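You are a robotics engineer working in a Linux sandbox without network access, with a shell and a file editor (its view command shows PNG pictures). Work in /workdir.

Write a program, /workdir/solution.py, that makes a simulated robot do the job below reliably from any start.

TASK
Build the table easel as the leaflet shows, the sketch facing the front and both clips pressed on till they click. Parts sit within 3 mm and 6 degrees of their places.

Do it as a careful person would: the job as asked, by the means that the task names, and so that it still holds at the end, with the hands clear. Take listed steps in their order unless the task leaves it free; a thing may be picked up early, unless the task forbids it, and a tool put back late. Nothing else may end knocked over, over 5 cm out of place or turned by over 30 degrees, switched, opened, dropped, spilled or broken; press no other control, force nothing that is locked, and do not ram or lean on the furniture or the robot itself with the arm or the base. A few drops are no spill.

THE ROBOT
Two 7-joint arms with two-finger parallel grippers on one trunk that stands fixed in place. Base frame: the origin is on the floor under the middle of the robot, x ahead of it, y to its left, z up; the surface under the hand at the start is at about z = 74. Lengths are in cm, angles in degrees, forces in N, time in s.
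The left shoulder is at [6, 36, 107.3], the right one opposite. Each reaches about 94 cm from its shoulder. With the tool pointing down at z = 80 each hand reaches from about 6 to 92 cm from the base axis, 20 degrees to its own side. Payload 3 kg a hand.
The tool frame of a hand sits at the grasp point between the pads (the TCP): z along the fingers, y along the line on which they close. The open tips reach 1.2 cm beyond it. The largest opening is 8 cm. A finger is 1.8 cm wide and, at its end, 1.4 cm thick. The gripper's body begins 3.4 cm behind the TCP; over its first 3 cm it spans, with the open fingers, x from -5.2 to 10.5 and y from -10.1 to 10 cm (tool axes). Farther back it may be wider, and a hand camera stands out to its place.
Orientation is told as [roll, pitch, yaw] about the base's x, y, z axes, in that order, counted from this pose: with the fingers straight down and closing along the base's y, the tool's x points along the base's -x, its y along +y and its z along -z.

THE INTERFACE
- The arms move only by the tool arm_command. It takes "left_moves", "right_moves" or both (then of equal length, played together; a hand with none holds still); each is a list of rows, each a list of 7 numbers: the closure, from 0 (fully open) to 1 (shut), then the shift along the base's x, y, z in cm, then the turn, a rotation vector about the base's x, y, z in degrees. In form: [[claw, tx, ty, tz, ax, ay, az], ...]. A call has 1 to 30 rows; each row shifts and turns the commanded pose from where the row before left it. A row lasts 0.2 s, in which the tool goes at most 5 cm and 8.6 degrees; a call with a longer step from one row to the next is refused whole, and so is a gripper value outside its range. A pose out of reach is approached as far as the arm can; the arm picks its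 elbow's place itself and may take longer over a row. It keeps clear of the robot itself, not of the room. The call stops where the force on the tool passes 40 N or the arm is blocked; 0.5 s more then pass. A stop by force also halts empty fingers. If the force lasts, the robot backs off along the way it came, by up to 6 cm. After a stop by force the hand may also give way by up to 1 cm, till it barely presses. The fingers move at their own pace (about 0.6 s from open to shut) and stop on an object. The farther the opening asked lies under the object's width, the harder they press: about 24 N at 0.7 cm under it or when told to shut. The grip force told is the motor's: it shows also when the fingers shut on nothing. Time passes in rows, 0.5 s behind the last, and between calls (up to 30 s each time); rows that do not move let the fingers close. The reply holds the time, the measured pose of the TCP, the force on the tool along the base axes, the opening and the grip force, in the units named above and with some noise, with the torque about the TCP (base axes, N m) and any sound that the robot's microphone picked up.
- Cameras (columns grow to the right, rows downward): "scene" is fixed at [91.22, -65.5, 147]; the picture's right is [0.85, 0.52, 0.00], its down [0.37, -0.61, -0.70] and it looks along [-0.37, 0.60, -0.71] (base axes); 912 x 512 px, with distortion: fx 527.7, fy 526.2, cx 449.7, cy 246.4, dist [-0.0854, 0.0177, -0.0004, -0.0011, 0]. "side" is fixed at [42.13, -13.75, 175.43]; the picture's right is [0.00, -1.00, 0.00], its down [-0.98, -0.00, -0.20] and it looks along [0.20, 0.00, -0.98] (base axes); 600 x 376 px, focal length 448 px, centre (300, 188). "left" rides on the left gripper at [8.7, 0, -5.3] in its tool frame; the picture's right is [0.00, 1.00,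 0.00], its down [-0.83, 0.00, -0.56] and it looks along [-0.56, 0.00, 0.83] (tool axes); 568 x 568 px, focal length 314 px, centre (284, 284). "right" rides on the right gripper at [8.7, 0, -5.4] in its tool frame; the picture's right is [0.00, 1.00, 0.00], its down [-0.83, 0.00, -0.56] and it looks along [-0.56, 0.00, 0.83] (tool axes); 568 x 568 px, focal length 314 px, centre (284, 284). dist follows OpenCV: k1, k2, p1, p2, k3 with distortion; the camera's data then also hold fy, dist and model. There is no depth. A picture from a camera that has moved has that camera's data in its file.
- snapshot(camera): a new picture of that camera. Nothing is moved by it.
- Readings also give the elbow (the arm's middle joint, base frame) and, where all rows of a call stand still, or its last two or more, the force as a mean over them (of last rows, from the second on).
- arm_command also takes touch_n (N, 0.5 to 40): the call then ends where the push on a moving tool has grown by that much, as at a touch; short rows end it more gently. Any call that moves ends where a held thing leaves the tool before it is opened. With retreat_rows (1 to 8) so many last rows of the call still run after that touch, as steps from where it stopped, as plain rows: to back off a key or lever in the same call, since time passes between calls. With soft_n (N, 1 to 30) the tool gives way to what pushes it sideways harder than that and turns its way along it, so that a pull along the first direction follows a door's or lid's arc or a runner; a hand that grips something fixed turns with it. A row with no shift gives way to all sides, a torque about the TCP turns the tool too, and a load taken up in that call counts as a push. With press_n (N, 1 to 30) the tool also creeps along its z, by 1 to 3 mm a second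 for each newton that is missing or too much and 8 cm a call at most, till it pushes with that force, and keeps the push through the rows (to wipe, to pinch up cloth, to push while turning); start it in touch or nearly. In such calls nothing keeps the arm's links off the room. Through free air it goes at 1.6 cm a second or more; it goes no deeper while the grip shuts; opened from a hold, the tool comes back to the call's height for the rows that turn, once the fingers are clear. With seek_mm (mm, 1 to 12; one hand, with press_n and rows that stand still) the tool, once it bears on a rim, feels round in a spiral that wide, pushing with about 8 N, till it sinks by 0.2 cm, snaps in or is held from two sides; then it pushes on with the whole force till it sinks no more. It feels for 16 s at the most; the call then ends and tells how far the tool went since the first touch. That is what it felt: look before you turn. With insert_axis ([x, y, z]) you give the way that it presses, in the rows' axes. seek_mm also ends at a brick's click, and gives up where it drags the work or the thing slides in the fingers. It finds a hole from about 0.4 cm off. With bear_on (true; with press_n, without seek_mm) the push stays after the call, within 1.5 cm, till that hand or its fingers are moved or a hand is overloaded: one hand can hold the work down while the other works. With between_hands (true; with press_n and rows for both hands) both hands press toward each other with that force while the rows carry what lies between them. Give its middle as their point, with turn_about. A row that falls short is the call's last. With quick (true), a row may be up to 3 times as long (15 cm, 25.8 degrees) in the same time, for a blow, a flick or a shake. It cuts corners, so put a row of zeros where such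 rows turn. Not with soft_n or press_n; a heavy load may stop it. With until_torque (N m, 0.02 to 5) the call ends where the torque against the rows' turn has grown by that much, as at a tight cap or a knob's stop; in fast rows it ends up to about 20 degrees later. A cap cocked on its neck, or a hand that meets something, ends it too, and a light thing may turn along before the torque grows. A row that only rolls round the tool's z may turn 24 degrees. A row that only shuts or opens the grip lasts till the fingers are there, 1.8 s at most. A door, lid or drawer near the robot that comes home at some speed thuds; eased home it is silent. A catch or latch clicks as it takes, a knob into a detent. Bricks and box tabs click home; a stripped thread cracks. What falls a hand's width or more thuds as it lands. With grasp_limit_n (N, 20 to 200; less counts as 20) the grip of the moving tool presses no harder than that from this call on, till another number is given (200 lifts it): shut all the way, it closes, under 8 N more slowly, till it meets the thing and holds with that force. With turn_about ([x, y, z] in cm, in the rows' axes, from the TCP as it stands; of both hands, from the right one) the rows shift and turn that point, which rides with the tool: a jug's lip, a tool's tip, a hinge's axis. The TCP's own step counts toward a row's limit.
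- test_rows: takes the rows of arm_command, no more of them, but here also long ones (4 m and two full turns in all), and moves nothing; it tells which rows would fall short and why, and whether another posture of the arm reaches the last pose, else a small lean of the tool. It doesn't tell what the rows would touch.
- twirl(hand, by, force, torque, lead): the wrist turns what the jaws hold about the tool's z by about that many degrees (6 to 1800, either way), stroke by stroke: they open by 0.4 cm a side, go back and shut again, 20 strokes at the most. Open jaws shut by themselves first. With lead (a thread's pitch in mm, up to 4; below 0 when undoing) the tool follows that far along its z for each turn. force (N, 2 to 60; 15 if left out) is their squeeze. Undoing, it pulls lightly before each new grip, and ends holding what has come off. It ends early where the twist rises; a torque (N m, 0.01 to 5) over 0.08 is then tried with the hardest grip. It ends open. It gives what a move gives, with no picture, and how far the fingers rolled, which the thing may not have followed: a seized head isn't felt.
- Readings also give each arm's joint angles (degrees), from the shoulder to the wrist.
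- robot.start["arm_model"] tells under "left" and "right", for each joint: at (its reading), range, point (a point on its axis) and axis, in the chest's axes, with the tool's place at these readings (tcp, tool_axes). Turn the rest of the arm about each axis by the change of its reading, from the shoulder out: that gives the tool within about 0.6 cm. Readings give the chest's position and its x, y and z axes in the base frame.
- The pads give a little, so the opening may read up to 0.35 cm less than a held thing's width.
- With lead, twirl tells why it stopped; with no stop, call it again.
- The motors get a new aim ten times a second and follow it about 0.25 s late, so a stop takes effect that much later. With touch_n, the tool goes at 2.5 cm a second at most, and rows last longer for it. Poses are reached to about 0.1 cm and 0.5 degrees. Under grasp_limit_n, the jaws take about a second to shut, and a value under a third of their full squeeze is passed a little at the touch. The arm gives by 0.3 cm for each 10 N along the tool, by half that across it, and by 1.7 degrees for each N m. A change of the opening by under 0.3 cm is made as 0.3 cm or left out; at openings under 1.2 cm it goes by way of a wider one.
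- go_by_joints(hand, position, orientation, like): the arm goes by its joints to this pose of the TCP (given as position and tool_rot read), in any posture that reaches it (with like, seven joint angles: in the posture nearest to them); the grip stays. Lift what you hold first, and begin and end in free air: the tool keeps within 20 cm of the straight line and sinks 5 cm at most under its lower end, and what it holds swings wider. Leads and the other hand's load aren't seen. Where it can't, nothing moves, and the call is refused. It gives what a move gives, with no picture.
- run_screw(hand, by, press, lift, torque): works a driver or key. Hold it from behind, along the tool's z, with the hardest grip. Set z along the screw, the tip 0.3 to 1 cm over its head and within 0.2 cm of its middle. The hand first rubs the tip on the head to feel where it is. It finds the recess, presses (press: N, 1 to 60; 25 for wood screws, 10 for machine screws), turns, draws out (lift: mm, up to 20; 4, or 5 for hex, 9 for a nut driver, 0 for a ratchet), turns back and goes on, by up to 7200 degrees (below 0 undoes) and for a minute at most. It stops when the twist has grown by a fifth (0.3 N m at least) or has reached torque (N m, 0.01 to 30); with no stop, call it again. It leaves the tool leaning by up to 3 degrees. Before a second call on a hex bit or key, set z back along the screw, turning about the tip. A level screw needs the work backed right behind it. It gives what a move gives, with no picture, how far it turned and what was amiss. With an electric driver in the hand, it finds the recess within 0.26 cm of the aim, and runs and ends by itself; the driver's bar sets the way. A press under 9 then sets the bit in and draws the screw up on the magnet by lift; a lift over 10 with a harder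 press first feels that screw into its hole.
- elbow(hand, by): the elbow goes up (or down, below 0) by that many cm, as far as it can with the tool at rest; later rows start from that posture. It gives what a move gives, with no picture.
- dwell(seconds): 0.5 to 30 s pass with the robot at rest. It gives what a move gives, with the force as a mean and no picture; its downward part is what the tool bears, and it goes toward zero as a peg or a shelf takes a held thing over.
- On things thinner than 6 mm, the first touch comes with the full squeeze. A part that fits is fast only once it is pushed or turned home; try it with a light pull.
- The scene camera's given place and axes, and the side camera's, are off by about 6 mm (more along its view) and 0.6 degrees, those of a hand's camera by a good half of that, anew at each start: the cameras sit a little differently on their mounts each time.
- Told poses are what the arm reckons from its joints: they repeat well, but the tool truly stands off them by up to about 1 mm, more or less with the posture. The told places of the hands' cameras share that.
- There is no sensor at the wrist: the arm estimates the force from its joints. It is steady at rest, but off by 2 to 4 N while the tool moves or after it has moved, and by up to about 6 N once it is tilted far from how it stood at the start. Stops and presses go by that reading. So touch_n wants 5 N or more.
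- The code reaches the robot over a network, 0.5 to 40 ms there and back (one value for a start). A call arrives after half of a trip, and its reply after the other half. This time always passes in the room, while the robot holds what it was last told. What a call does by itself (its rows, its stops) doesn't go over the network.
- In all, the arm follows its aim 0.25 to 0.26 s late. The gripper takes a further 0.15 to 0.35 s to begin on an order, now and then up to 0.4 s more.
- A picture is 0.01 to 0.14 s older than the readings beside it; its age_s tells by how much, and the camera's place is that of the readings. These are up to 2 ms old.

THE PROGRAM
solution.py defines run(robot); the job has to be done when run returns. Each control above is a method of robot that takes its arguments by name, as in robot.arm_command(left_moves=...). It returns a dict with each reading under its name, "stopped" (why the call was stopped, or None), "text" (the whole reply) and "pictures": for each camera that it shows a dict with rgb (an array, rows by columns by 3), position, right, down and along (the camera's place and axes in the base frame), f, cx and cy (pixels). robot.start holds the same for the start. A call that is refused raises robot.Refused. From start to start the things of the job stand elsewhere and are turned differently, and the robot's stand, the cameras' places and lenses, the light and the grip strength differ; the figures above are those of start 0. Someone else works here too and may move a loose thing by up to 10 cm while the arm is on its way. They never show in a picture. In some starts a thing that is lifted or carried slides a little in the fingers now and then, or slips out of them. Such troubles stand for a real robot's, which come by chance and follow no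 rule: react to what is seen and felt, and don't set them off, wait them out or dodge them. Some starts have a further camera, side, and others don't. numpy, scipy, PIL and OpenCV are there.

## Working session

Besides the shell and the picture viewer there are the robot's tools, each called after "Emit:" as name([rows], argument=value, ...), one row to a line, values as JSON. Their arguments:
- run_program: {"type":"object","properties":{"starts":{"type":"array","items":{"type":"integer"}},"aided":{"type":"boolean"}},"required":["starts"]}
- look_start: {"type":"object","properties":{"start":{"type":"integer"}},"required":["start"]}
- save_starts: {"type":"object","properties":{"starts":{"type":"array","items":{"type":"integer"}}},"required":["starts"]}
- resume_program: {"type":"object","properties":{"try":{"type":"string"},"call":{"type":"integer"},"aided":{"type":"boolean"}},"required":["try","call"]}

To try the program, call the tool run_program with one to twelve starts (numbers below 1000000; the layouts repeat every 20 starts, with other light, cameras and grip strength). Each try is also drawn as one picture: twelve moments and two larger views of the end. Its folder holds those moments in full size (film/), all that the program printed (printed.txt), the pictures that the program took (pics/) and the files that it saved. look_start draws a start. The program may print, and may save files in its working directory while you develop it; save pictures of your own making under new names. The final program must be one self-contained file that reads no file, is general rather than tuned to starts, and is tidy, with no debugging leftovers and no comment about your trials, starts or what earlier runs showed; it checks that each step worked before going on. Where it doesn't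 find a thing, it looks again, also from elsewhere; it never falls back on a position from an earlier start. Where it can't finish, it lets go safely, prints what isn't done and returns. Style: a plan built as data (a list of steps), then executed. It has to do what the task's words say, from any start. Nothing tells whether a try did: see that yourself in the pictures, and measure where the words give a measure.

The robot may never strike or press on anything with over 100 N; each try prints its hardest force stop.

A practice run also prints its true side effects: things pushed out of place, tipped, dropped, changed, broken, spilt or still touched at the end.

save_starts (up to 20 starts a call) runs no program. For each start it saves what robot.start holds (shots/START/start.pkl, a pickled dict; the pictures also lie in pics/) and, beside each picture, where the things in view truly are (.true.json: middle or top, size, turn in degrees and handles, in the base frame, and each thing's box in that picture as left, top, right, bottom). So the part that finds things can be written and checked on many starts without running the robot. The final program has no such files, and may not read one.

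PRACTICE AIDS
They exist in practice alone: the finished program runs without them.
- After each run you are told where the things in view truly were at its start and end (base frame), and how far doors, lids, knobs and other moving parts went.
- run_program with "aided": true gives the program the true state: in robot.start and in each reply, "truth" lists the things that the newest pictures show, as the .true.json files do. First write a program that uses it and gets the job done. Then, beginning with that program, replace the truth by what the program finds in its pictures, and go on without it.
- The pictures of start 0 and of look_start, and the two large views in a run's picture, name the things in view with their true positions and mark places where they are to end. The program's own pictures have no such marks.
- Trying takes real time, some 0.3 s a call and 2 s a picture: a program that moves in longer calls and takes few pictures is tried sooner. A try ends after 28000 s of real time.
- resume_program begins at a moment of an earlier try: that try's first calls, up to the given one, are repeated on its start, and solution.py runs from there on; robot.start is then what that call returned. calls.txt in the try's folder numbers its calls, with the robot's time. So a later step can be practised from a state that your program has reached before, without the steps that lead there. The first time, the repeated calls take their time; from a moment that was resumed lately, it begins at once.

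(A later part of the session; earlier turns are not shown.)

```bash
cd /workdir; cat src/a_geometry.py src/b_parts.py src/c_view.py
```

```text
"""Builds the table easel: sides, rails, ledge, board, clips and cup, in the leaflet's order.

The hand cameras find the parts by colour, then fit the edges of their models. Every part is
measured again in the fingers, against its seat, before it is put in, and checked afterwards.
Lengths are in cm and poses are 4 x 4 matrices.
"""
import contextlib
import functools
import itertools
from collections import Counter, namedtuple

import cv2
import numpy as np
from scipy import ndimage
from scipy.spatial import cKDTree
from scipy.spatial.distance import cdist
from scipy.spatial.transform import Rotation

# ---------------------------------------------------------------------------- poses

X, Y, Z = np.eye(3)
TOOL_DOWN = np.diag([-1.0, 1.0, -1.0])


def pose(position=(0, 0, 0), axes=np.eye(3)):
    result = np.eye(4)
    result[:3, :3], result[:3, 3] = axes, position
    return result


def turn(axis, degrees):
    return Rotation.from_rotvec(np.radians(degrees) * np.asarray(axis, float)).as_matrix()


def inverse(frame):
    return pose(-frame[:3, :3].T @ frame[:3, 3], frame[:3, :3].T)


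def apply(frame, points):
    return np.asarray(points, float) @ frame[:3, :3].T + frame[:3, 3]


def shifted(frame, shift):
    return pose(frame[:3, 3] + shift, frame[:3, :3])


def from_twist(twist):
    """Pose from a shift and a rotation vector in radians."""
    return pose(twist[:3], Rotation.from_rotvec(twist[3:]).as_matrix())


def to_twist(frame):
    return np.r_[frame[:3, 3], Rotation.from_matrix(frame[:3, :3]).as_rotvec()]


def rigid(frame):
    """The same pose, rid of the rounding errors that repeated products pile up."""
    return from_twist(to_twist(frame))


def difference(a, b):
    """Distance in cm and angle in degrees between two poses."""
    twist = to_twist(inverse(a) @ b)
    return np.linalg.norm(twist[:3]), np.degrees(np.linalg.norm(twist[3:]))


def unit(vector):
    return vector / np.maximum(np.linalg.norm(vector, axis=-1, keepdims=True), 1e-9)


# ---------------------------------------------------------------------------- solids

BLOCK_EDGES = [(i, i | bit) for bit in (1, 2, 4) for i in range(8) if not i & bit]
BLOCK_FACES = [[i for i in range(8) if bool(i & bit) == far] for bit in (4, 2, 1) for far in (False, True)]


def block(x, y, z):
    """The eight corners of a box with the given ranges."""
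    return np.array(list(itertools.product(x, y, z)), float)


def taper(x, y, z, top_x=None, top_y=None):
    """A block whose second z face has other ranges than its first."""
    corners = block(x, y, z)
    corners[1::2] = block(top_x or x, top_y or y, z)[1::2]
    return corners


def carved(x, y, height, pockets):
    """Blocks of a slab with pockets, each given as (x range, y range, height of its floor)."""
    blocks = []
    cuts = sorted({*x, *(v for pocket in pockets for v in pocket[0])})
    for strip in zip(cuts, cuts[1:]):
        start = y[0]
        for _, span, floor in sorted((p for p in pockets if p[0][0] < np.mean(strip) < p[0][1]),
                                     key=lambda p: p[1]):
            blocks += [block(strip, (start, span[0]), (0, height)), block(strip, span, (0, floor))]
            start = span[1]
        blocks.append(block(strip, (start, y[1]), (0, height)))
    return [b for b in blocks if np.ptp(b, axis=0).min() > 1e-6]


def around(middle, width):
    return middle - width / 2, middle + width / 2


class Solid:
    """A union of convex blocks."""

    def __init__(self, blocks):
        self.blocks = np.array(blocks)
        faces = self.blocks[:, BLOCK_FACES]
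        normals = unit(np.cross(faces[:, :, 3] - faces[:, :, 0], faces[:, :, 2] - faces[:, :, 1]))
        outward = faces.mean(2) - self.blocks.mean(1)[:, None]
        self.normals = normals * np.sign((normals * outward).sum(-1, keepdims=True))
        self.offsets = (self.normals * faces.mean(2)).sum(-1)
        self.corners = self.blocks.reshape(-1, 3)
        self.low, self.high = self.corners.min(0), self.corners.max(0)
        self.middle = (self.low + self.high) / 2
        self.radius = np.linalg.norm(self.high - self.low) / 2

    def distance(self, points):
        """A lower bound of each point's distance from the solid, negative inside."""
        beyond = np.asarray(points) @ self.normals.reshape(-1, 3).T - self.offsets.ravel()
        return beyond.reshape(*beyond.shape[:-1], *self.offsets.shape).max(-1).min(-1)

    def hit(self, origin, rays):
        """Where each ray first enters the solid, in lengths of that ray."""
        slope = rays @ self.normals.reshape(-1, 3).T
        slope[np.abs(slope) < 1e-9] = 1e-9
        at = (self.offsets.ravel() - self.normals.reshape(-1, 3) @ origin) / slope
        enter = np.where(slope < 0, at, -np.inf).reshape(len(rays), -1, 6).max(-1)
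        leave = np.where(slope > 0, at, np.inf).reshape(len(rays), -1, 6).min(-1)
        return np.where((leave - enter > 5e-4) & (enter > 0), enter, np.inf).min(-1)

    def skin(self, spacing):
        """Points on the outer surface and their normals."""
        points, normals = [], []
        for corners, face_normals in zip(self.blocks, self.normals):
            for face, normal in zip(BLOCK_FACES, face_normals):
                a, b, c, d = corners[face]
                u, v = ((np.arange(n) + 0.5) / n for n in
                        np.ceil(np.linalg.norm([b - a, c - a], axis=1) / spacing))
                u, v = (w.reshape(-1, 1) for w in np.meshgrid(u, v))
                grid = (a * (1 - u) + b * u) * (1 - v) + (c * (1 - u) + d * u) * v
                grid = grid[self.distance(grid + 0.01 * normal) > 0]
                points.append(grid)
                normals.append(np.tile(normal, (len(grid), 1)))
        return np.vstack(points), np.vstack(normals)

    def creases(self):
        """The straight edges of the surface, as pairs of ends, and the way in which each one juts out."""
        angles = (np.arange(16) + 0.5) * np.pi / 8
        lines = {}
        for corners in self.blocks:
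            for i, j in BLOCK_EDGES:
                way = unit(corners[j] - corners[i])
                length = np.linalg.norm(corners[j] - corners[i])
                cuts = np.unique(np.clip((self.corners - corners[i]) @ way, 0, length).round(5))
                u = unit(np.cross(way, np.eye(3)[np.abs(way).argmin()]))
                ring = 0.01 * (np.outer(np.cos(angles), u) + np.outer(np.sin(angles), np.cross(way, u)))
                for a, b in zip(cuts, cuts[1:]):
                    inside = self.distance(corners[i] + way * (a + b) / 2 + ring) < 0
                    if inside.sum() not in (0, 7, 8, 9, 16):
                        at, jut = corners[i] @ way, -unit(ring[inside].sum(0)) * (inside.sum() < 8)
                        key = tuple(np.r_[way, corners[i] - at * way, jut].round(4) + 0.0)
                        lines.setdefault(key, []).append([at + a, at + b])
        edges, juts = [], []
        for key, spans in lines.items():
            merged = []
            for a, b in sorted(spans):
                if merged and a <= merged[-1][1] + 1e-3:
                    merged[-1][1] = max(merged[-1][1], b)
                else:
                    merged.append([a, b])
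            edges += [np.array(key[3:6]) + np.outer(span, key[:3]) for span in merged]
            juts += [key[6:]] * len(merged)
        return np.array(edges), np.array(juts)

    def outline(self, spacing):
        """Points along all edges and over the faces, for clearance tests."""
        edges = [np.linspace(a, b, int(np.linalg.norm(b - a) / spacing) + 2) for a, b in self.creases()[0]]
        return np.vstack(edges + [self.skin(2 * spacing)[0]])


def flipped(blocks, height):
    return [b[[1, 0, 3, 2, 5, 4, 7, 6]] * (1, 1, -1) + (0, 0, height) for b in blocks]


def mirrored(blocks):
    return blocks + [b[[2, 3, 0, 1, 6, 7, 4, 5]] * (1, -1, 1) for b in blocks]


# ---------------------------------------------------------------------------- the kit

class Kind:
    """A sort of part. Its origin is under its middle; x runs to the easel's right, y to its back."""

    def __init__(self, name, colour, blocks, symmetry=1, sheet=None, rounding=0.04):
        self.name, self.colour, self.solid, self.rounding = name, colour, Solid(blocks), rounding
        self.edges, self.juts = self.solid.creases()
        self.skin, self.skin_normals = self.solid.skin(0.5)
        self.papered = np.zeros(len(self.skin), bool)
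        if sheet is not None:
            self.edges = np.vstack([self.edges, sheet[[(0, 1), (1, 5), (5, 4), (4, 0)]]])
            self.juts = np.vstack([self.juts, np.zeros((4, 3))])
            self.papered = Solid([sheet]).distance(self.skin) < 0
        self.outline = self.solid.outline(0.5)
        self.twins = [pose(axes=turn(Z, 360 * i / symmetry)) for i in range(symmetry)]

    def inset(self, edges, normals):
        """How far from the sharp edges the rounded ones appear, along these normals to the lines of sight."""
        jut = np.sqrt(2) * (self.juts[edges] * normals).sum(1)
        return self.rounding * np.where(np.abs(jut) > 1, np.sign(jut) - jut, -0.3 * jut)


THICK = around(0, 0.9)
BASE = Kind("base", "red wood", carved(around(0, 24), around(0, 15), 2.0, [
    (around(-8.5, 1.0), around(0, 12.1), 0.8),
    (around(3.5, 1.0), around(0, 12.1), 0.8),
    (around(9.2, 3.7), around(3.0, 3.7), 0.8)]), rounding=0.1)
SIDE = Kind("side", "pale wood", [
    block(THICK, (-6, -5.5), (0, 4.3)),
    block(THICK, (-5.5, 3.6), (0, 3.6)),
    taper(THICK, (-2.35, 3.6), (3.6, 13.6), top_y=(0.4, 3.6)),
    taper(THICK, (0.4, 1.7), (13.6, 15), top_y=(0.785, 1.7)),
    block(THICK, (2.7, 3.6), (13.6, 15)),
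    block(THICK, (3.6, 4.3), (0, 4.6)),
    block(THICK, (4.3, 5.3), (0, 3.2)),
    block(THICK, (5.3, 6), (0, 4.6))])
RAIL = Kind("rail", "pale wood", flipped(carved(around(0, 16), THICK, 2.8, [
    (around(x, 1.02), THICK, 1.4) for x in (-6, 6)]), 2.8), symmetry=2)
LEDGE = Kind("ledge", "red wood", flipped(carved(around(0, 19), around(0, 2.9), 1.6, [
    (around(x, 1.06), around(0, 2.9), 1.0) for x in (-6, 6)]), 1.6)
    + [b + (0, 0, 1.6) for b in carved(around(0, 19), (-1.45, 0.55), 0.7, [
        (around(0, 18.05), (-1.1, 0.2), 0.0)])])
BOARD = Kind("board", "brown wood", carved(around(0, 19), around(0, 0.6), 15.5, [
    (around(x, 3.2), around(0, 0.6), 15.0) for x in (-5.5, 5.5)]),
    sheet=block(around(0, 17.1), (-0.33, -0.29), (1.5, 14.45)), rounding=0.02)
CLIP = Kind("clip", "red", flipped(carved(around(0, 3), around(0, 1.3), 2.6, [
    (around(0, 3), around(0, 0.7), 1.2)]), 2.6), symmetry=2, rounding=0.12)
CUP = Kind("cup", "blue", carved(around(0, 3.6), around(0, 3.6), 6.0, [
    (around(0, 3.1), around(0, 3.1), 0.3)]), symmetry=4)
RACK = Kind("rack", "dark wood", carved(around(0, 17), around(0, 25), 1.8, [
    *((around(x, 1.04), around(5, 12.2), 0.6) for x in (-4, 4)),
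    *((around(0, 16.2), around(y, 1.04), 0.8) for y in (-5, -10))]))
HOLDER = Kind("holder", "dark wood", carved(around(0, 20), around(0, 12), 2.0, [
    (around(0, 19.2), around(4, 0.74), 0.5)]) + [block(around(0, 14), around(-3.2, 0.6), (2, 4))])

# What the stands are made to hold, and where.
STORED = {
    RACK: [(SIDE, pose((x, 5, 0.6))) for x in (-4, 4)] + [(RAIL, pose((0, y, 0.8))) for y in (-5, -10)],
    HOLDER: [(BOARD, pose((0, 4, 0.5)))] + [(CLIP, pose((x, -3.2, 2.6))) for x in (-4, 4)],
}


# ---------------------------------------------------------------------------- things and pictures

TABLE = 74.0
# Shades of each material: logarithms of red to green, blue to green and brightness, against the table's.
SHADES = {
    "table": [(0, 0, 0), (0, 0, -0.6), (0.04, 0.02, 0.25)],
    "paper": [(0.18, 0.05, 0.7), (0.18, 0.03, 0.2), (0.17, 0.03, -0.5), (0.14, 0, -1.3)],
    "red wood": [(0.55, -0.15, -0.2), (0.48, -0.06, -0.1), (0.4, 0.02, 0.1), (0.32, 0.08, 0.35),
                 (0.55, -0.2, -1.0), (0.68, -0.2, -1.2), (0.45, -0.2, -1.3)],
    "pale wood": [(0.34, -0.18, 0.3), (0.36, -0.25, -0.1), (0.38, -0.33, -0.4), (0.36, -0.35, -0.9)],
    "brown wood": [(0.39, -0.12, 0), (0.4, -0.24, -0.6)],
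    "dark wood": [(0.34, -0.05, -0.2), (0.35, -0.1, -0.6), (0.35, -0.2, -0.9), (0.33, -0.18, -1.3)],
    "red": [(0.62, 0.12, 0.3), (0.78, 0.08, 0.1), (0.93, 0.03, -0.1), (1.08, 0, -0.2), (1.25, -0.05, -0.3),
            (0.9, -0.15, -0.9), (1.08, -0.18, -1.0), (1.27, -0.2, -1.0)],
    "blue": [(-0.03, 0.27, -0.1), (-0.15, 0.38, -0.4), (-0.33, 0.47, -0.7), (-0.28, 0.32, -1.1), (-0.2, 0.17, -1.6)],
}
SHADE_SPREAD = np.float32([0.06, 0.06, 0.35])


class Thing:
    """One part and where it is believed to be: on its own, or in a hand."""

    def __init__(self, kind, frame):
        self.kind, self.frame, self.hand, self.grip = kind, frame, None, None

    @property
    def pose(self):
        return self.hand.tool @ self.frame if self.hand else self.frame

    def middle(self):
        return apply(self.pose, self.kind.solid.middle)

    def pass_to(self, hand):
        self.frame, self.hand = inverse(hand.tool) @ self.pose if hand else self.pose, hand


GRIPPER = Solid([
    taper((-3.2, 3.2), (-10.3, 10.3), (-11, -3.4), top_x=(-2.1, 2.1)),
    block((-5.3, -2), (-1.6, 1.6), (-8.3, -4.5)),
    block((7.3, 11.2), (-1.4, 1.4), (-8.4, -4.4)),
    taper((2, 5), (-0.6, 0.6), (-10.2, -6.6), top_x=(7, 9)),
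    block((-4.5, 4.5), (-4.5, 4.5), (-22, -11)),
    block((-3.2, 3.2), (-8.6, 8.6), (-16, -11))])
PALM = Solid([block((-2.2, 2.4), (-11, 11), (-6, -3.2))])


@functools.cache
def fingers(gap, margin=0.0):
    y, m = gap / 2, margin
    return Solid(mirrored([block((-0.9 - m, 0.9 + m), (y - m, y + 1.4 + m), (-1.0 - m, 1.2 + m)),
                           taper((-1.05 - m, 1.05 + m), (y + 1.0 - m, y + 2.6 + m), (-3.6, -1.0),
                                 top_x=(-0.9 - m, 0.9 + m), top_y=(y + 0.6 - m, y + 1.5 + m))]))


def camera_pose(picture):
    axes = np.c_[picture["right"], picture["down"], picture["along"]]
    return pose(picture["position"], Rotation.from_matrix(axes).as_matrix())


class View:
    """A picture from a hand's camera."""

    def __init__(self, picture, hand):
        self.hand, self.f = hand, picture["f"]
        self.centre = np.array([picture["cx"], picture["cy"]]) - 0.5
        self.rgb = np.asarray(picture["rgb"], np.float32)
        self.tool = pose(hand.tool[:3, 3], (camera_pose(picture) @ inverse(hand.told_mount))[:3, :3])
        self.partner_tool = hand.partner.tool
        self.fingers, self.partner_fingers = (fingers(round(each.gap, 1), 0.12) for each in (hand, hand.partner))
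        logs = np.log(cv2.GaussianBlur(self.rgb, (0, 0), 0.8) + 8)
        self.shades = logs @ np.float32([[1, 0, 1 / 3], [-1, -1, 1 / 3], [0, 1, 1 / 3]])
        self.likenesses = None

    def camera(self):
        return self.tool @ self.hand.mount

    def project(self, points):
        return self.centre + self.f * points[..., :2] / np.maximum(points[..., 2:], 0.5)

    def rays(self, pixels):
        return np.concatenate([(pixels - self.centre) / self.f, np.ones_like(pixels[..., :1])], axis=-1)

    def contains(self, pixels, border=5):
        return ((pixels > border) & (pixels < np.array(self.rgb.shape[1::-1]) - 1 - border)).all(-1)

    def likeness(self, colour):
        """How much each pixel looks like this material, from 0 to 1."""
        if self.likenesses is None:
            shades = ((self.shades - self.hand.table_shade) / SHADE_SPREAD).reshape(-1, 3)
            square, odds = (shades * shades) @ np.ones(3, np.float32), {}
            for name, typical in SHADES.items():
                nearest = np.min([t @ t - shades @ (2 * t) for t in np.float32(typical) / SHADE_SPREAD], axis=0)
                odds[name] = (1 + (square + nearest).reshape(self.rgb.shape[:2]) / 5) ** -4
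            best = np.max(list(odds.values()), axis=0) + 1e-3
            self.likenesses = {name: value / best for name, value in odds.items()}
        return self.likenesses[colour]

    def edges_near(self, pixels, normals, reach, colour, inside):
        """The offsets and strengths of the strongest edges on the line across each point."""
        steps = np.arange(-reach - 3, reach + 4)
        lines = pixels[:, None] + steps[:, None] * normals[:, None]
        along = (normals @ [[0, 1], [-1, 0]])[:, None]
        profile = sum(sample(self.rgb, lines + k * along) for k in (-1.5, 0, 1.5)) / 3
        slope = np.linalg.norm(profile[:, 3:-1] - profile[:, 1:-3], axis=-1)
        before, here, after = slope[:, :-2], slope[:, 1:-1], slope[:, 2:]
        peak = (here >= before) & (here > after) & self.contains(lines[:, 3:-3], 1)
        offsets = steps[3:-3] + 0.5 * (before - after) / np.minimum(before - 2 * here + after, -1e-3) * peak
        contrast = (here / (8 + 0.08 * np.linalg.norm(profile[:, 3:-3], axis=-1))) ** 2
        like = sample(self.likeness(colour), lines)
        strengths = peak * contrast / (1 + contrast)
        for side, within in zip((like[:, :-6] + like[:, 1:-5], like[:, 5:-1] + like[:, 6:]), inside):
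            strengths = strengths * np.where(within[:, None], 0.3 + 0.35 * side, 1 - 0.15 * side)
        best = np.argsort(-strengths, axis=1)[:, :3 + reach // 4]
        return np.take_along_axis(offsets, best, 1), np.take_along_axis(strengths, best, 1)


def sample(image, pixels):
    """The image's values at a two-dimensional array of pixel places."""
    return cv2.remap(image, pixels.astype(np.float32), None, cv2.INTER_LINEAR)


def first_hit(solids, rays):
    """Where rays from the camera first meet one of these solids, each given with its pose in the camera."""
    first, ways = np.full(len(rays), np.inf), unit(rays)
    for solid, frame in solids:
        centre = apply(frame, solid.middle)
        near = centre @ centre - (ways @ centre) ** 2 < solid.radius ** 2
        if near.any():
            first[near] = np.minimum(first[near], solid.hit(inverse(frame)[:3, 3], rays[near] @ frame[:3, :3]))
    return first
```

```bash
cd /workdir; cat src/d_fit.py src/e_find.py
```

```text
# ---------------------------------------------------------------------------- fitting edges

EDGE_ERROR = 0.012
TRUST = 2.0
# The shifts and turns that some parts are free to make in their seats. The others sway with the sides.
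PLAY = {SIDE: ((0.05, 0.06, 0.04), (0.4, 2.0, 0.4)), BOARD: ((0.3, 0.2, 0.05), (1.0, 0.4, 0.4)),
        CLIP: ((0.3, 0.1, 0.06), 1.0)}


class Unknown:
    """A small motion of something about a frame, with the value and the spread expected of it."""

    def __init__(self, frame, shift, degrees, expected=np.zeros(6), start=np.zeros(6)):
        self.frame, self.expected, self.twist = frame, expected, start
        self.spread = np.r_[np.broadcast_to(shift, 3), np.radians(np.broadcast_to(degrees, 3))]

    def motion(self):
        return self.frame @ from_twist(self.twist) @ inverse(self.frame)


def at_rest(thing, shift, degrees):
    """A part may have slid and turned on what it stands on; a thin one may lean in its slot."""
    if np.abs(thing.pose[2, :3]).max() < 0.985:
        return loose(thing, shift, degrees)
    if thing.pose[2, 2] < 0.5:
        return Unknown(pose(thing.middle()), (shift, shift, 0.05), (0.3, 0.3, degrees))
    leaning = np.where(thing.kind.solid.high[1::-1] < 0.7, min(degrees, 2), 0.12)
    return Unknown(thing.pose, (shift, shift, 0.04), (*leaning, degrees))


def in_fingers(thing, shift, degrees, start=np.zeros(6)):
    """A part may slide along the pads and turn about their middle, but it stays flat against them."""
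    pads, rock = pose(0.3 * Z), thing.grip.rock
    flat = to_twist(inverse(thing.frame @ thing.grip.tool @ pads) @ pads) * (0, 1, 0, 1, 0, 1)
    return Unknown(pads, (shift, 0.1, shift), (rock, degrees, rock), flat + start, start)


def in_seat(thing, seat):
    """A part has a little play about its seat."""
    back = min((to_twist(inverse(thing.pose) @ seat @ twin) for twin in thing.kind.twins), key=np.linalg.norm)
    sway = 0.05 + 0.02 * (seat[2, 3] - TABLE)
    return Unknown(thing.pose, *PLAY.get(thing.kind, ((sway, 0.06, 0.04), 0.4)), back)


def loose(thing, shift, degrees):
    return Unknown(pose(thing.middle(), thing.pose[:3, :3]), shift, degrees)


# For every point: how the unknowns move it, the offsets and strengths of the picture's edges near it, the
# pixels in a centimetre, the edge that it lies on, and the direction in the part along which it measures.
EdgePoints = namedtuple("EdgePoints", "slopes offsets strengths scale edges ways")


def joined(rows):
    return EdgePoints(*map(np.concatenate, zip(*(points for _, points in rows)))) if rows else None


class Fit:
    """Moves things, and if asked the cameras, till their edges lie on those of the pictures.

    `unknowns` maps each thing, hand (for its camera's mount) or view (for the arm's error in
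    that picture) to an Unknown. Things that ride on another one name it in `carried`.
    """

    def __init__(self, views, unknowns, scene, carried=None):
        self.views, self.unknowns, self.carried = views, unknowns, carried or {}
        self.things = [key for key in unknowns if isinstance(key, Thing)]
        self.things += [thing for thing in self.carried if thing not in unknowns]
        self.scene = list(dict.fromkeys(self.things + list(scene)))
        self.columns = {key: slice(6 * i, 6 * i + 6) for i, key in enumerate(unknowns)}
        self.spread = np.concatenate([u.spread for u in unknowns.values()] + [[]])

    def motion(self, key):
        return self.unknowns[key].motion() if key in self.unknowns else np.eye(4)

    def frames(self, view):
        """The tool's frame and the world's, as this view's camera has them."""
        tool = inverse(self.motion(view.hand) @ view.hand.mount)
        return tool, tool @ inverse(view.tool @ self.motion(view))

    def parent(self, thing, view):
        """The frame in which a thing's pose is kept, as this view's camera has it."""
        tool, world = self.frames(view)
        if thing.hand:
            return tool if thing.hand is view.hand else world @ view.partner_tool
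        return world @ self.motion(self.carried.get(thing))

    def seen_pose(self, thing, view):
        return self.parent(thing, view) @ self.motion(thing) @ thing.frame

    def slopes(self, thing, view, points, pull):
        """How each unknown moves the picture of these points along `pull`."""
        tool, world = self.frames(view)
        movers = [(thing, self.parent(thing, view), 1), (view.hand, tool, -1)]
        if thing.hand is not view.hand:
            movers += [(view, tool, -1), (self.carried.get(thing), world, 1)]
        slopes = np.zeros((len(points), len(self.spread)))
        for key, parent, sign in movers:
            if key in self.unknowns:
                frame = parent @ self.unknowns[key].frame
                arm = points - apply(frame, self.unknowns[key].twist[:3])
                slopes[:, self.columns[key]] = sign * np.c_[pull @ frame[:3, :3],
                                                            np.cross(arm, pull) @ frame[:3, :3]]
        return slopes

    def hiders(self, view):
        tool, world = self.frames(view)
        return [(thing.kind.solid, self.seen_pose(thing, view)) for thing in self.scene] + [
            (PALM, tool), (view.fingers, tool), (GRIPPER, world @ view.partner_tool),
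            (view.partner_fingers, world @ view.partner_tool)]

    def visible(self, view, points):
        """Which of these points, given in the camera's frame, are in the picture and not hidden."""
        keep = (points[:, 2] > 2) & view.contains(view.project(points))
        keep[keep] = first_hit(self.hiders(view), points[keep]) > 0.997
        return keep

    def samples(self, view, thing, spacing):
        """Visible points on a thing's edges: place, pixel, edge normal in the picture, edge number."""
        ends = apply(self.seen_pose(thing, view), thing.kind.edges)
        numbers = np.flatnonzero(ends[:, :, 2].max(1) > 2)
        ends = ends[numbers]
        lengths = np.linalg.norm(np.diff(view.project(ends), axis=1)[:, 0], axis=1)
        counts = np.clip((lengths - 2) / spacing, 0, 60).round().astype(int)
        edge = np.repeat(np.arange(len(ends)), counts)
        part = (np.arange(len(edge)) - np.repeat(counts.cumsum() - counts, counts) + 1) / (counts[edge] + 1)
        way = ends[edge, 1] - ends[edge, 0]
        points = ends[edge, 0] + part[:, None] * way
        pixels = view.project(points)
        along = unit(view.project(points + 1e-3 * way) - pixels)
        keep = self.visible(view, points)
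        return points[keep], pixels[keep], along[keep] @ [[0, 1], [-1, 0]], numbers[edge[keep]]

    def measure(self, reach, spacing, apart):
        """The edge points of each thing in each picture."""
        rows = []
        for view in self.views:
            for thing in self.things:
                points, pixels, normals, edges = self.samples(view, thing, spacing)
                keep = uncrowded(pixels, normals, apart)
                points, pixels, normals, edges = points[keep], pixels[keep], normals[keep], edges[keep]
                if len(points) < 3:
                    continue
                pull = np.c_[normals, -(normals * points[:, :2]).sum(1) / points[:, 2]] * view.f / points[:, 2:]
                frame = self.seen_pose(thing, view)
                inside = [np.isfinite(thing.kind.solid.hit(
                    inverse(frame)[:3, 3], view.rays(pixels + side * normals) @ frame[:3, :3])) for side in (-2, 2)]
                offsets, strengths = view.edges_near(pixels, normals, reach, thing.kind.colour, inside)
                scale, ways = np.linalg.norm(pull, axis=1), unit(pull) @ frame[:3, :3]
                offsets -= (scale * thing.kind.inset(edges, ways))[:, None]
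                rows.append((thing, EdgePoints(self.slopes(thing, view, points, pull), offsets, strengths,
                                               scale, edges, ways)))
        return rows

    def twists(self):
        return np.concatenate([u.twist for u in self.unknowns.values()])

    def step(self, change):
        for key, unknown in self.unknowns.items():
            unknown.twist = unknown.twist + change[self.columns[key]]

    def settle(self, data, change, widths):
        """Robust least squares from `change` on, each point drawn to its best edge nearby.

        The points of one edge may all be a little out together, as its look depends on the light.
        """
        slopes, offsets, strengths, scale, edges, _ = data
        rows, firsts = np.arange(len(slopes)), np.flatnonzero(np.diff(edges, prepend=-1))
        twists = np.concatenate([u.twist - u.expected for u in self.unknowns.values()])
        for width in widths:
            misses = offsets - (slopes @ change)[:, None]
            weights = strengths * np.exp(-0.5 * (misses / width) ** 2)
            best = weights.argmax(1)
            weight = TRUST * weights[rows, best] / max(width, 1.0) ** 2
            both, bias = np.c_[slopes, offsets[rows, best]], EDGE_ERROR * scale
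            common = np.add.reduceat(both * (weight * bias)[:, None], firsts)
            sums = (both.T * weight) @ both - (common.T / (1 + np.add.reduceat(weight * bias ** 2, firsts))) @ common
            normal = sums[:-1, :-1] + np.diag(self.spread ** -2)
            change = np.linalg.solve(normal, sums[:-1, -1] - twists / self.spread ** 2)
        return change, weights[rows, best].sum() - 0.5 * (((twists + change) / self.spread) ** 2).sum()

    def search(self, reach):
        """Tries many motions within the expected spread and takes the best."""
        data = joined(self.measure(reach, 7, 0))
        if data is None:
            return self
        slopes, offsets, strengths = data[:3]
        width = max(1.5, reach / 9)
        table = (strengths[:, :, None] * np.exp(
            -0.5 * ((offsets[:, :, None] - np.arange(-reach - 1, reach + 2)) / width) ** 2)).max(1)
        table[:, [0, -1]] = 0
        trials = np.random.default_rng(0).normal(size=(2500, len(self.spread))) * self.spread
        trials[0] = 0
        cells = np.clip(np.rint(trials @ slopes.T) + reach + 1, 0, 2 * reach + 2).astype(int)
        scores = table[np.arange(len(table)), cells].sum(1)
        seeds = trials[np.r_[0, np.argsort(-scores)[:14]]]
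        widths = np.geomspace(1.5 * width, 1.1, 8)
        self.step(max((self.settle(data, seed, widths) for seed in seeds), key=lambda found: found[1])[0])
        return self

    def refine(self, rounds=((6, 2.5), (4, 1.2))):
        for reach, width in rounds:
            data = joined(self.measure(reach, 4, 3.5))
            if data is not None:
                self.step(self.settle(data, np.zeros(len(self.spread)), np.geomspace(width, 0.8, 5))[0])
        return self

    def support(self):
        """For each thing, the share of its edge points that the pictures confirm, and their number.

        The edges across each of its axes count on their own too, so that a bar's long edges can't outvote its ends.
        """
        rows, result = self.measure(4, 4, 3.5), dict.fromkeys(self.things, (0.0, 0))
        for thing in self.things:
            data = joined([row for row in rows if row[0] is thing])
            if data is not None:
                found, weights = (data.strengths * (np.abs(data.offsets) < 1.2)).max(1) > 0.25, data.ways ** 2
                by_axis = (found @ weights + 6 * found.mean()) / (weights.sum(0) + 6)
                result[thing] = min(found.mean(), by_axis.min() + 0.2), len(found)
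                self.detail = getattr(self, "detail", {}) | {thing: (found.mean(), by_axis)}  # dev
        return result

    def colouring(self, thing):
        """How well the pictures show a thing's own colours on its faces, from 0 to 1."""
        kind, total, weight = thing.kind, 0.0, 1e-9
        for view in self.views:
            frame = self.seen_pose(thing, view)
            points = apply(frame, kind.skin)
            area = -(kind.skin_normals @ frame[:3, :3].T * unit(points)).sum(1) / (points ** 2).sum(1)
            keep = np.flatnonzero(area > 0)
            keep = keep[self.visible(view, points[keep])]
            if len(keep):
                own, paper = (sample(view.likeness(colour), view.project(points[keep])[None])[0]
                              for colour in (kind.colour, "paper"))
                total += np.where(kind.papered[keep], paper, own) @ area[keep]
                weight += area[keep].sum()
        return total / weight

    def quality(self, thing):
        share, count = self.support()[thing]
        return share * count / (count + 4) * self.colouring(thing)

    def commit(self):
        for thing in self.things:
            thing.frame = rigid(self.motion(self.carried.get(thing)) @ self.motion(thing) @ thing.frame)
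        for key, unknown in self.unknowns.items():
            if isinstance(key, View):
                key.tool = key.tool @ unknown.motion()
            elif not isinstance(key, Thing):
                key.mount = unknown.motion() @ key.mount
            unknown.twist = np.zeros(6)
        return self


def uncrowded(pixels, normals, apart):
    """Leaves out the points that have another, parallel edge so near that the two blur together."""
    keep = np.ones(len(pixels), bool)
    if apart and len(pixels):
        i, j = cKDTree(pixels).query_pairs(apart + 1.5, output_type="ndarray").T
        across = np.abs(((pixels[i] - pixels[j]) * normals[i]).sum(1))
        crowded = (np.abs((normals[i] * normals[j]).sum(1)) > 0.9) & (across > 0.7) & (across < apart)
        keep[i[crowded]] = keep[j[crowded]] = False
    return keep


# ---------------------------------------------------------------------------- finding things

CELL = 0.4
FACES_UP = [np.eye(3), turn(X, 90), turn(X, -90), turn(X, 180), turn(Y, 90), turn(Y, -90)]


def table_shade(views):
    """The table's shade in one camera: that of the greenest part of what lies before the robot."""
    cells = np.array(list(itertools.product(range(40, 90), range(-35, 35), [TABLE])))
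    shades = []
    for view in views:
        points = apply(inverse(view.camera()), cells)
        shades.append(sample(view.shades, view.project(points[Fit([], {}, []).visible(view, points)])[None])[0])
    shades = np.vstack(shades)
    shade = np.median(shades[shades[:, 0] < np.percentile(shades[:, 0], 30)], axis=0)
    return np.median(shades[np.abs(shades - shade)[:, :2].max(1) < 0.07], axis=0)


def resting(kind):
    """The different ways in which a part can lie on a level top, each with its middle over the origin."""
    ways = []
    for axes in FACES_UP:
        size = np.abs(axes) @ (kind.solid.high - kind.solid.low)
        same = any(np.allclose(axes[2] @ twin[:3, :3], way[2, :3]) for way in ways for twin in kind.twins)
        if size[2] < 4 * size[:2].min() and not same:
            ways.append(pose(Z * size[2] / 2 - axes @ kind.solid.middle, axes))
    return ways


def apart(kind, a, b):
    """How far a part's corners lie apart in two poses; a turn that leaves it looking the same doesn't count."""
    corners = block(*zip(kind.solid.low, kind.solid.high))
    return min(np.linalg.norm(apply(a @ twin, corners) - apply(b, corners), axis=1).max() for twin in kind.twins)


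def nearest_twin(kind, a, b):
    """Of the turns that leave a part looking the same, the one that takes pose a nearest to b."""
    return min(kind.twins, key=lambda twin: difference(a @ twin, b)[1])


def crowded(thing, scene, share):
    """Whether more than this share of a thing would lie in the bulk of another one."""
    for other in scene:
        points = apply(inverse(other.pose) @ thing.pose, thing.kind.skin[::7])
        if other.hand is None and (other.kind.solid.distance(points) < 0.05).mean() > share:
            return True
    return False


class Chart:
    """What several pictures show on level planes over the table, as far as no known thing hides it."""

    def __init__(self, views, scene, x=(18, 116), y=(-70, 62)):
        self.views, self.scene = views, scene
        self.cells = np.stack(np.meshgrid(np.arange(*x, CELL), np.arange(*y, CELL), [0.0], indexing="ij"), -1)[:, :, 0]
        self.depths = []
        for view in views:
            pixels = np.stack(np.meshgrid(*(np.arange(0.0, n, 4) for n in view.rgb.shape[1::-1])), -1)
            depth = first_hit(Fit([], {}, scene).hiders(view), view.rays(pixels).reshape(-1, 3))
            depth = np.minimum(depth, 500).reshape(pixels.shape[:2]).astype(np.float32)
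            self.depths.append(cv2.erode(depth, np.ones((3, 3))))

    def agreed(self, colour, height):
        """How well the pictures agree that each cell at this height is of this material.

        Bare table speaks more against it than another colour does, which may be something in front.
        """
        logs, count = -0.5, 0.25
        for view, depth in zip(self.views, self.depths):
            points = apply(inverse(view.camera()), self.cells + Z * height)
            pixels = view.project(points)
            seen = view.contains(pixels) & (points[..., 2] > 2) & (points[..., 2] < sample(depth, pixels / 4) + 1)
            likeness = np.maximum(view.likeness(colour), 0.3 - 0.22 * view.likeness("table"))
            logs, count = logs + seen * sample(np.log(likeness), pixels), count + seen
        return np.exp(logs / count)

    def guesses(self, kind, ways, floors, count):
        """The poses at which the part's footprint best matches its colour."""
        found = []
        for way, floor in itertools.product(ways, floors):
            middle = apply(way, kind.solid.middle)
            layer = self.agreed(kind.colour, floor + middle[2]).astype(np.float32)
            half = int((kind.solid.radius + 2) / CELL)
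            for yaw in range(0, 360, 4):
                placed = pose(axes=turn(Z, yaw)) @ way
                scores = cv2.filter2D(layer, -1, footprint(kind, placed, half), borderType=cv2.BORDER_REPLICATE)
                peaks = np.argwhere((scores == cv2.dilate(scores, np.ones((7, 7)))) & (scores > 0.12))
                for i, j in sorted(peaks, key=lambda at: -scores[tuple(at)])[:4]:
                    found.append((scores[i, j], shifted(placed, self.cells[i, j] + Z * floor)))
        best = []
        for _, frame in sorted(found, key=lambda entry: -entry[0]):
            if (all(apart(kind, frame, other) > 0.25 * kind.solid.radius for other in best)
                    and not crowded(Thing(kind, frame), self.scene, 0.3)):
                best.append(frame)
            if len(best) == count:
                break
        return best

    def backdrop(self):
        """Points that fill the leaflets leaning at the back, the wall's distance, and the bare table's cells."""
        patches, _ = ndimage.label(ndimage.binary_erosion(self.agreed("table", TABLE) > 0.62))
        central = patches[:, np.abs(self.cells[0, :, 1]) < 25]
        bare = np.isin(patches, np.flatnonzero(np.bincount(central.ravel()) * CELL ** 2 > 20)) & (patches > 0)
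        pale = cv2.blur(np.float32(self.agreed("paper", TABLE) > 0.4), (5, 11)) > 0.5
        xs, ys = self.cells[:, 0, 0], self.cells[0, :, 1]
        rows = np.flatnonzero(bare.sum(0) * CELL > 5)
        fronts = np.full(len(ys), np.inf)
        for row in rows:
            ground = np.flatnonzero(bare[:, row])
            behind = np.flatnonzero(pale[:, row] & (xs > xs[ground[5]] + 25))
            fronts[row] = xs[behind[0] if len(behind) else ground[-1]]
        wall = np.percentile(fronts[rows], 92)
        fronts = ndimage.minimum_filter(ndimage.grey_opening(ndimage.median_filter(fronts, 7), 31), 9) - 0.6
        points = [(x, y, TABLE + z) for y, front in zip(ys[::4], fronts[::4]) if front < wall - 5
                  for z in np.arange(0, 29, 1.6) for x in np.arange(front + z / 1.65, min(front + 22, wall), 2.5)]
        return np.reshape(points, (-1, 3)), wall, self.cells[bare][:, :2]


def footprint(kind, frame, half):
    """Weights for matching: positive under the part, negative in a ring around it."""
    under = np.zeros((2 * half + 1,) * 2, np.uint8)
    for corners in apply(frame, kind.solid.blocks):
        hull = cv2.convexHull(np.rint(16 * (corners[:, 1::-1] / CELL + half)).astype(np.int32))
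        cv2.fillConvexPoly(under, hull, 1, shift=4)
    away = cv2.distanceTransform(1 - under, cv2.DIST_L2, 3) * CELL
    ring = (away > 0.5) & (away < 1.8)
    return np.float32(under / under.sum() - ring / ring.sum())


def mount_error(hand, cm, degrees):
    return Unknown(pose(hand.mount[:3, 3]), cm, degrees)


def pixels_for(cm, thing, views):
    """How many pixels this length takes up at the thing, in the nearest picture."""
    return int(np.clip(max(cm * v.f / np.linalg.norm(v.camera()[:3, 3] - thing.middle()) for v in views), 8, 30))


def recognise(kind, guesses, views, scene, load=(), hands=(), askew=False):
    """Fits a part with its load at each guessed pose; gives the best quality and its fit.

    The cameras of the given hands are adjusted too. A part that may be askew is free to tip and rise.
    """
    best = 0.0, None
    for frame in guesses:
        thing = Thing(kind, frame)
        if askew:
            for cm, degrees in ((1.0, 10), (0.6, 6)):
                Fit(views, {thing: loose(thing, cm, degrees)}, scene).search(30).refine().commit()
        unknowns = {thing: (loose if askew else at_rest)(thing, 0.7, min(15, 30 / kind.solid.radius))}
        unknowns.update({hand: mount_error(hand, 0.35, 0.3) for hand in hands})
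        riders = {Thing(rider, frame @ seat): thing for rider, seat in load}
        fit = Fit(views, unknowns, scene, riders).search(pixels_for(2.2, thing, views)).refine()
        best = max(best, (fit.quality(thing), fit), key=lambda entry: entry[0])
    return best
```

```bash
cd /workdir; cat src/f_arm.py src/g_room.py
```

```text
# ---------------------------------------------------------------------------- arms

WIDEST = 8.0
EASY_POSTURE = np.array([10.0, 10.0, 0.0, 115.0, 0.0, 55.0, -45.0])


class Trouble(Exception):
    """A step did not go as planned."""


def reading_pose(reading, name):
    axes = Rotation.from_euler("xyz", reading[name + "_tool_rot"], degrees=True).as_matrix()
    return pose(reading[name + "_position"], axes @ TOOL_DOWN)


def between(a, b, part):
    """The pose that lies this part of the way from a to b."""
    spin = Rotation.from_matrix(b[:3, :3] @ a[:3, :3].T).as_rotvec()
    return pose(a[:3, 3] + part * (b[:3, 3] - a[:3, 3]), Rotation.from_rotvec(part * spin).as_matrix() @ a[:3, :3])


def divided(path, cm, degrees):
    """The path after its first pose, in steps no longer than these."""
    steps = []
    for a, b in zip(path, path[1:]):
        far, angle = difference(a, b)
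        count = int(max(far / cm, angle / degrees)) + 1
        steps += [between(a, b, (i + 1) / count) for i in range(count)]
    return steps


class Chain:
    """The joints of one arm. Works on many postures at once."""

    def __init__(self, model, chest):
        self.at = np.array(model["at"])
        self.low, self.high = np.array(model["range"]).T
        self.points = apply(chest, model["point"])
        self.axes = unit(np.array(model["axis"]) @ chest[:3, :3].T)
        self.tool = chest @ pose(model["tcp"], Rotation.from_matrix(np.transpose(model["tool_axes"])).as_matrix())

    def forward(self, postures):
        """Tool poses, and a point and the axis of every joint."""
        angles = np.radians(postures - self.at)
        frame = np.tile(np.eye(4), (len(angles), 1, 1))
        points, axes = [], []
        for angle, point, axis in zip(angles.T, self.points, self.axes):
            points.append(frame[:, :3, :3] @ point + frame[:, :3, 3])
            axes.append(frame[:, :3, :3] @ axis)
            joint = np.tile(np.eye(4), (len(angles), 1, 1))
            joint[:, :3, :3] = Rotation.from_rotvec(angle[:, None] * axis).as_matrix()
            joint[:, :3, 3] = point - joint[:, :3, :3] @ point
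            frame = frame @ joint
        return frame @ self.tool, np.stack(points, 1), np.stack(axes, 1)

    def solve(self, targets, seeds=None, margin=7.0):
        """Postures with the elbow up for these tool poses, and which of them are reached."""
        targets = np.asarray(targets)
        low, high = self.low + margin, self.high - margin
        low[3] = 38.0
        postures = self.guess(targets) if seeds is None else np.array(seeds, float)
        for step in range(40):
            postures = np.clip(postures, low, high)
            tools, points, axes = self.forward(postures)
            spin = Rotation.from_matrix(targets[:, :3, :3] @ tools[:, :3, :3].transpose(0, 2, 1)).as_rotvec()
            miss = np.c_[targets[:, :3, 3] - tools[:, :3, 3], 25 * spin]
            size = np.linalg.norm(miss, axis=1)
            if size.max() < 0.02 and step > 3:
                break
            slopes = np.concatenate([np.cross(axes, tools[:, None, :3, 3] - points), 25 * axes], axis=2)
            drift = np.radians(EASY_POSTURE - postures) * (0, 0, 0.2, 0, 0, 0, 0) * (step < 25)
            wanted = miss * np.minimum(1, 15 / (size + 1e-9))[:, None] - np.einsum("nj,njk->nk", drift, slopes)
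            normal = slopes.transpose(0, 2, 1) @ slopes + 3 * np.eye(6)
            postures = postures + np.degrees(drift + (slopes @ np.linalg.solve(normal, wanted[:, :, None]))[:, :, 0])
        return postures, size < 0.15

    def guess(self, targets):
        """The easy posture, swung toward each target and with the hand rolled to suit it."""
        postures = np.tile(EASY_POSTURE, (len(targets), 1))
        way = targets[:, :3, 3] - 20 * targets[:, :3, 2] - self.points[0]
        postures[:, 0] = np.degrees(np.arctan2(way[:, 1], way[:, 0])) * np.sign(self.axes[0, 2])
        tools, _, axes = self.forward(postures)
        spin = Rotation.from_matrix(targets[:, :3, :3] @ tools[:, :3, :3].transpose(0, 2, 1)).as_quat()
        roll = 2 * np.degrees(np.arctan2((spin[:, :3] * axes[:, 6]).sum(1), spin[:, 3]))
        postures[:, 6] += (roll + 180) % 360 - 180
        return postures


class Hand:
    """One arm with its gripper and camera."""

    def __init__(self, robot, name, readings):
        self.robot, self.name, self.readings = robot, name, readings
        chest = pose(readings["chest position"], np.transpose(readings["chest axes"]))
        self.chain = Chain(readings["arm_model"][name], chest)
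        self.outward = np.sign(self.chain.points[0, 1])
        picture = robot.snapshot(camera=name)["pictures"][name]
        self.told_mount = inverse(self.tool) @ camera_pose(picture)
        self.mount = self.told_mount.copy()
        self.closure = max(0.0, 1 - self.gap / WIDEST)
        self.aim = self.tool
        self.partner = self.table_shade = None
        self.clicked = False

    @property
    def tool(self):
        return reading_pose(self.readings, self.name)

    @property
    def gap(self):
        return self.readings[self.name + "_finger_gap"]

    @property
    def posture(self):
        return np.array(self.readings[self.name + "_joint angles"])

    @property
    def force(self):
        return np.array(self.readings[self.name + "_wrist_force"])

    def call(self, control, **arguments):
        try:
            reply = getattr(self.robot, control)(**arguments)
        except self.robot.Refused as refusal:
            raise Trouble(f"the robot refused a call: {refusal}") from refusal
        self.readings.update(reply)
        self.clicked |= any(sound in str(reply.get("heard")) for sound in ("snap", "click"))
        if "heard" in reply:  # dev
            note("heard", reply["heard"])
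        return reply

    def rows(self, path):
        rows = []
        for a, b in zip([self.aim] + path, path):
            spin = Rotation.from_matrix(b[:3, :3] @ a[:3, :3].T).as_rotvec(degrees=True)
            rows.append([float(v) for v in (self.closure, *(b[:3, 3] - a[:3, 3]), *spin)])
        return rows

    def move(self, *waypoints, pace=4.5, settle=0, **options):
        """Goes through these tool poses; tells whether a touch, if one was to be felt for, ended the move."""
        rows = self.rows(divided([self.aim, *waypoints], pace, 8.0) + [waypoints[-1]] * settle)
        for first in range(0, len(rows), 30):
            reply = self.call("arm_command", **{self.name + "_moves": rows[first:first + 30]}, **options)
            if reply["stopped"]:
                break
        far, angle = difference(waypoints[-1], self.tool)
        self.aim = between(waypoints[-1], self.tool, 1 if reply["stopped"] or far > 0.4 or angle > 1.5 else 0.25)
        if reply["stopped"] and ("touch_n" not in options or "left the tool" in reply["stopped"]):
            raise Trouble(reply["stopped"])
        return bool(reply["stopped"])

    def creep(self, goal, touch_n=7):
        """A short, slow move that also makes up for what the arm has fallen short so far."""
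        self.aim = between(self.aim, self.tool, 0.3)
        return self.move(goal, pace=0.15, settle=1, touch_n=touch_n)

    def stay(self, rows=1, **options):
        reply = self.call("arm_command", **{self.name + "_moves": [[float(self.closure)] + [0.0] * 6] * rows}, **options)
        if options or reply["stopped"]:
            self.aim = self.tool
        return reply

    def open_to(self, gap):
        self.closure = float(np.clip(1 - gap / WIDEST, 0, 1))
        return self.stay()

    def look(self):
        return View(self.robot.snapshot(camera=self.name)["pictures"][self.name], self)

    def tool_for_camera(self, position, pitch, yaw):
        """The tool pose with the camera at this place; at pitch 34 it looks straight down."""
        axes = turn(Z, yaw) @ turn(Y, pitch) @ TOOL_DOWN
        return pose(np.asarray(position, float) - axes @ self.mount[:3, 3], axes)


# ---------------------------------------------------------------------------- keeping clear

GRIPPER_POINTS = GRIPPER.outline(1.0)
BALL = 6.5
ROOMY = 1.5


def arm_balls(chain, posture):
    """The middles of balls that cover the wrist and the forearm."""
    (tool,), (points,), (axes,) = chain.forward(posture[None])
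    wrist, forearm = points[4], unit(points[3] - points[4])
    spots = [wrist + along * forearm + across * axes[5] for along in (0, 9) for across in (-5, 0, 5)]
    return np.array(spots + [wrist + 18 * forearm, wrist + 27 * forearm, points[3], apply(tool, -20 * Z)])


def arm_points(chain, posture, tool, gap):
    """Points over a whole arm, for the other one to keep clear of."""
    ball = BALL * unit(Solid([block((-1, 1), (-1, 1), (-1, 1))]).skin(0.5)[0])
    return np.vstack([apply(tool, GRIPPER_POINTS), apply(tool, fingers(round(gap, 1)).corners),
                      *(middle + ball for middle in arm_balls(chain, posture))])


class Room:
    """What a hand and its load must keep clear of: the table, the wall and a cloud of points."""

    def __init__(self, points, wall):
        self.points, self.wall = points, wall

    def plus(self, *clouds):
        return Room(np.vstack([self.points, *clouds]), self.wall)

    def clearance(self, solid, frame, enough=3.0):
        """The distance of a solid at this pose from everything, as far as it is less than enough."""
        corners = apply(frame, solid.corners)
        near = self.points
        for axis, low, high in zip((2, 1, 0), corners.min(0)[::-1] - enough, corners.max(0)[::-1] + enough):
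            near = near[(near[:, axis] > low) & (near[:, axis] < high)]
        return min(corners[:, 2].min() - TABLE, self.wall - 1.5 - corners[:, 0].max(),
                   solid.distance(apply(inverse(frame), near)).min(initial=enough))

    def arm_clearance(self, chain, posture):
        balls = arm_balls(chain, posture)
        near = self.points[self.points[:, 2] > balls[:, 2].min() - BALL - 3]
        nearest = cdist(balls, near).min() if len(near) else np.inf
        return min(nearest, balls[:, 2].min() - TABLE, self.wall - balls[:, 0].max()) - BALL

    def spare(self, tool, gap, load=None):
        """The clearances of the gripper's body, the fingers and the load: a solid and its pose in the tool."""
        return np.array([self.clearance(GRIPPER, tool), self.clearance(fingers(round(gap, 1)), tool),
                         self.clearance(load[0], tool @ load[1]) if load else 3])

    def way_out(self, tool, legs, gap, load=None):
        """Follows legs, each a direction and a length, and goes on along the last until there is room.

        Gives the cost of the way's narrowness and the poses at its bends and its end.
        """
        tightest, path = np.full(3, np.inf), []
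        for direction, length in legs:
            last = len(path) == len(legs) - 1
            for far in np.arange(0, 24, 1.5) if last else np.arange(0, length, 1.5):
                spare = self.spare(shifted(tool, far * direction), gap, load)
                tightest = np.minimum(tightest, spare)
                if (tightest < (0.3, 0.12, -0.2)).any():
                    return np.inf, None
                if last and far >= length and spare.min() >= ROOMY:
                    cost = np.maximum((ROOMY, 0.45, -1) - tightest, 0) ** 2 @ (0.6, 6, 0)
                    return cost, path + [shifted(tool, far * direction)]
            tool = shifted(tool, length * direction)
            path.append(tool)
        return np.inf, None

    def route(self, hand, goal, gap, load=None):
        """Tool poses along the lowest way to a goal that keeps clear, or None."""
        chain, start = hand.chain, hand.tool
        (last,), (reached,) = chain.solve([goal])
        if not reached:
            return None
        at_ends = [self.spare(end, gap, load) - 0.4 for end in (start, goal)]
        heights = (0, *np.arange(min(start[2, 3], goal[2, 3]) + 4, 130, 4))
        for margin, height in itertools.product((2.5, 1.0), heights):
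            raised = [shifted(end, Z * max(height - end[2, 3], 0)) for end in (start, goal)]
            corners = [hand.posture, *chain.solve(raised, [hand.posture, last])[0], last]
            postures = np.vstack([np.linspace(a, b, int(np.abs(b - a).max() / 2) + 2)[1:]
                                  for a, b in zip(corners, corners[1:])])
            tools = chain.forward(postures)[0]
            needed = np.minimum(margin, np.minimum(*(
                spare + 0.1 * np.linalg.norm(tools[:, :3, 3] - end[:3, 3], axis=1)[:, None]
                for spare, end in zip(at_ends, (start, goal)))))
            if all((self.spare(tool, gap, load) >= least).all() and self.arm_clearance(chain, posture) > 0
                   for tool, posture, least in zip(tools, postures, needed)):
                return thinned([start, *tools[:-1], goal])
        return None


def thinned(path):
    """As few of a path's poses as leave each step within one row."""
    kept = [path[0]]
    for here, after in zip(path[1:], path[2:]):
        far, angle = difference(kept[-1], after)
        if far > 4.2 or angle > 7.8:
            kept.append(here)
    return kept[1:] + [path[-1]]
```

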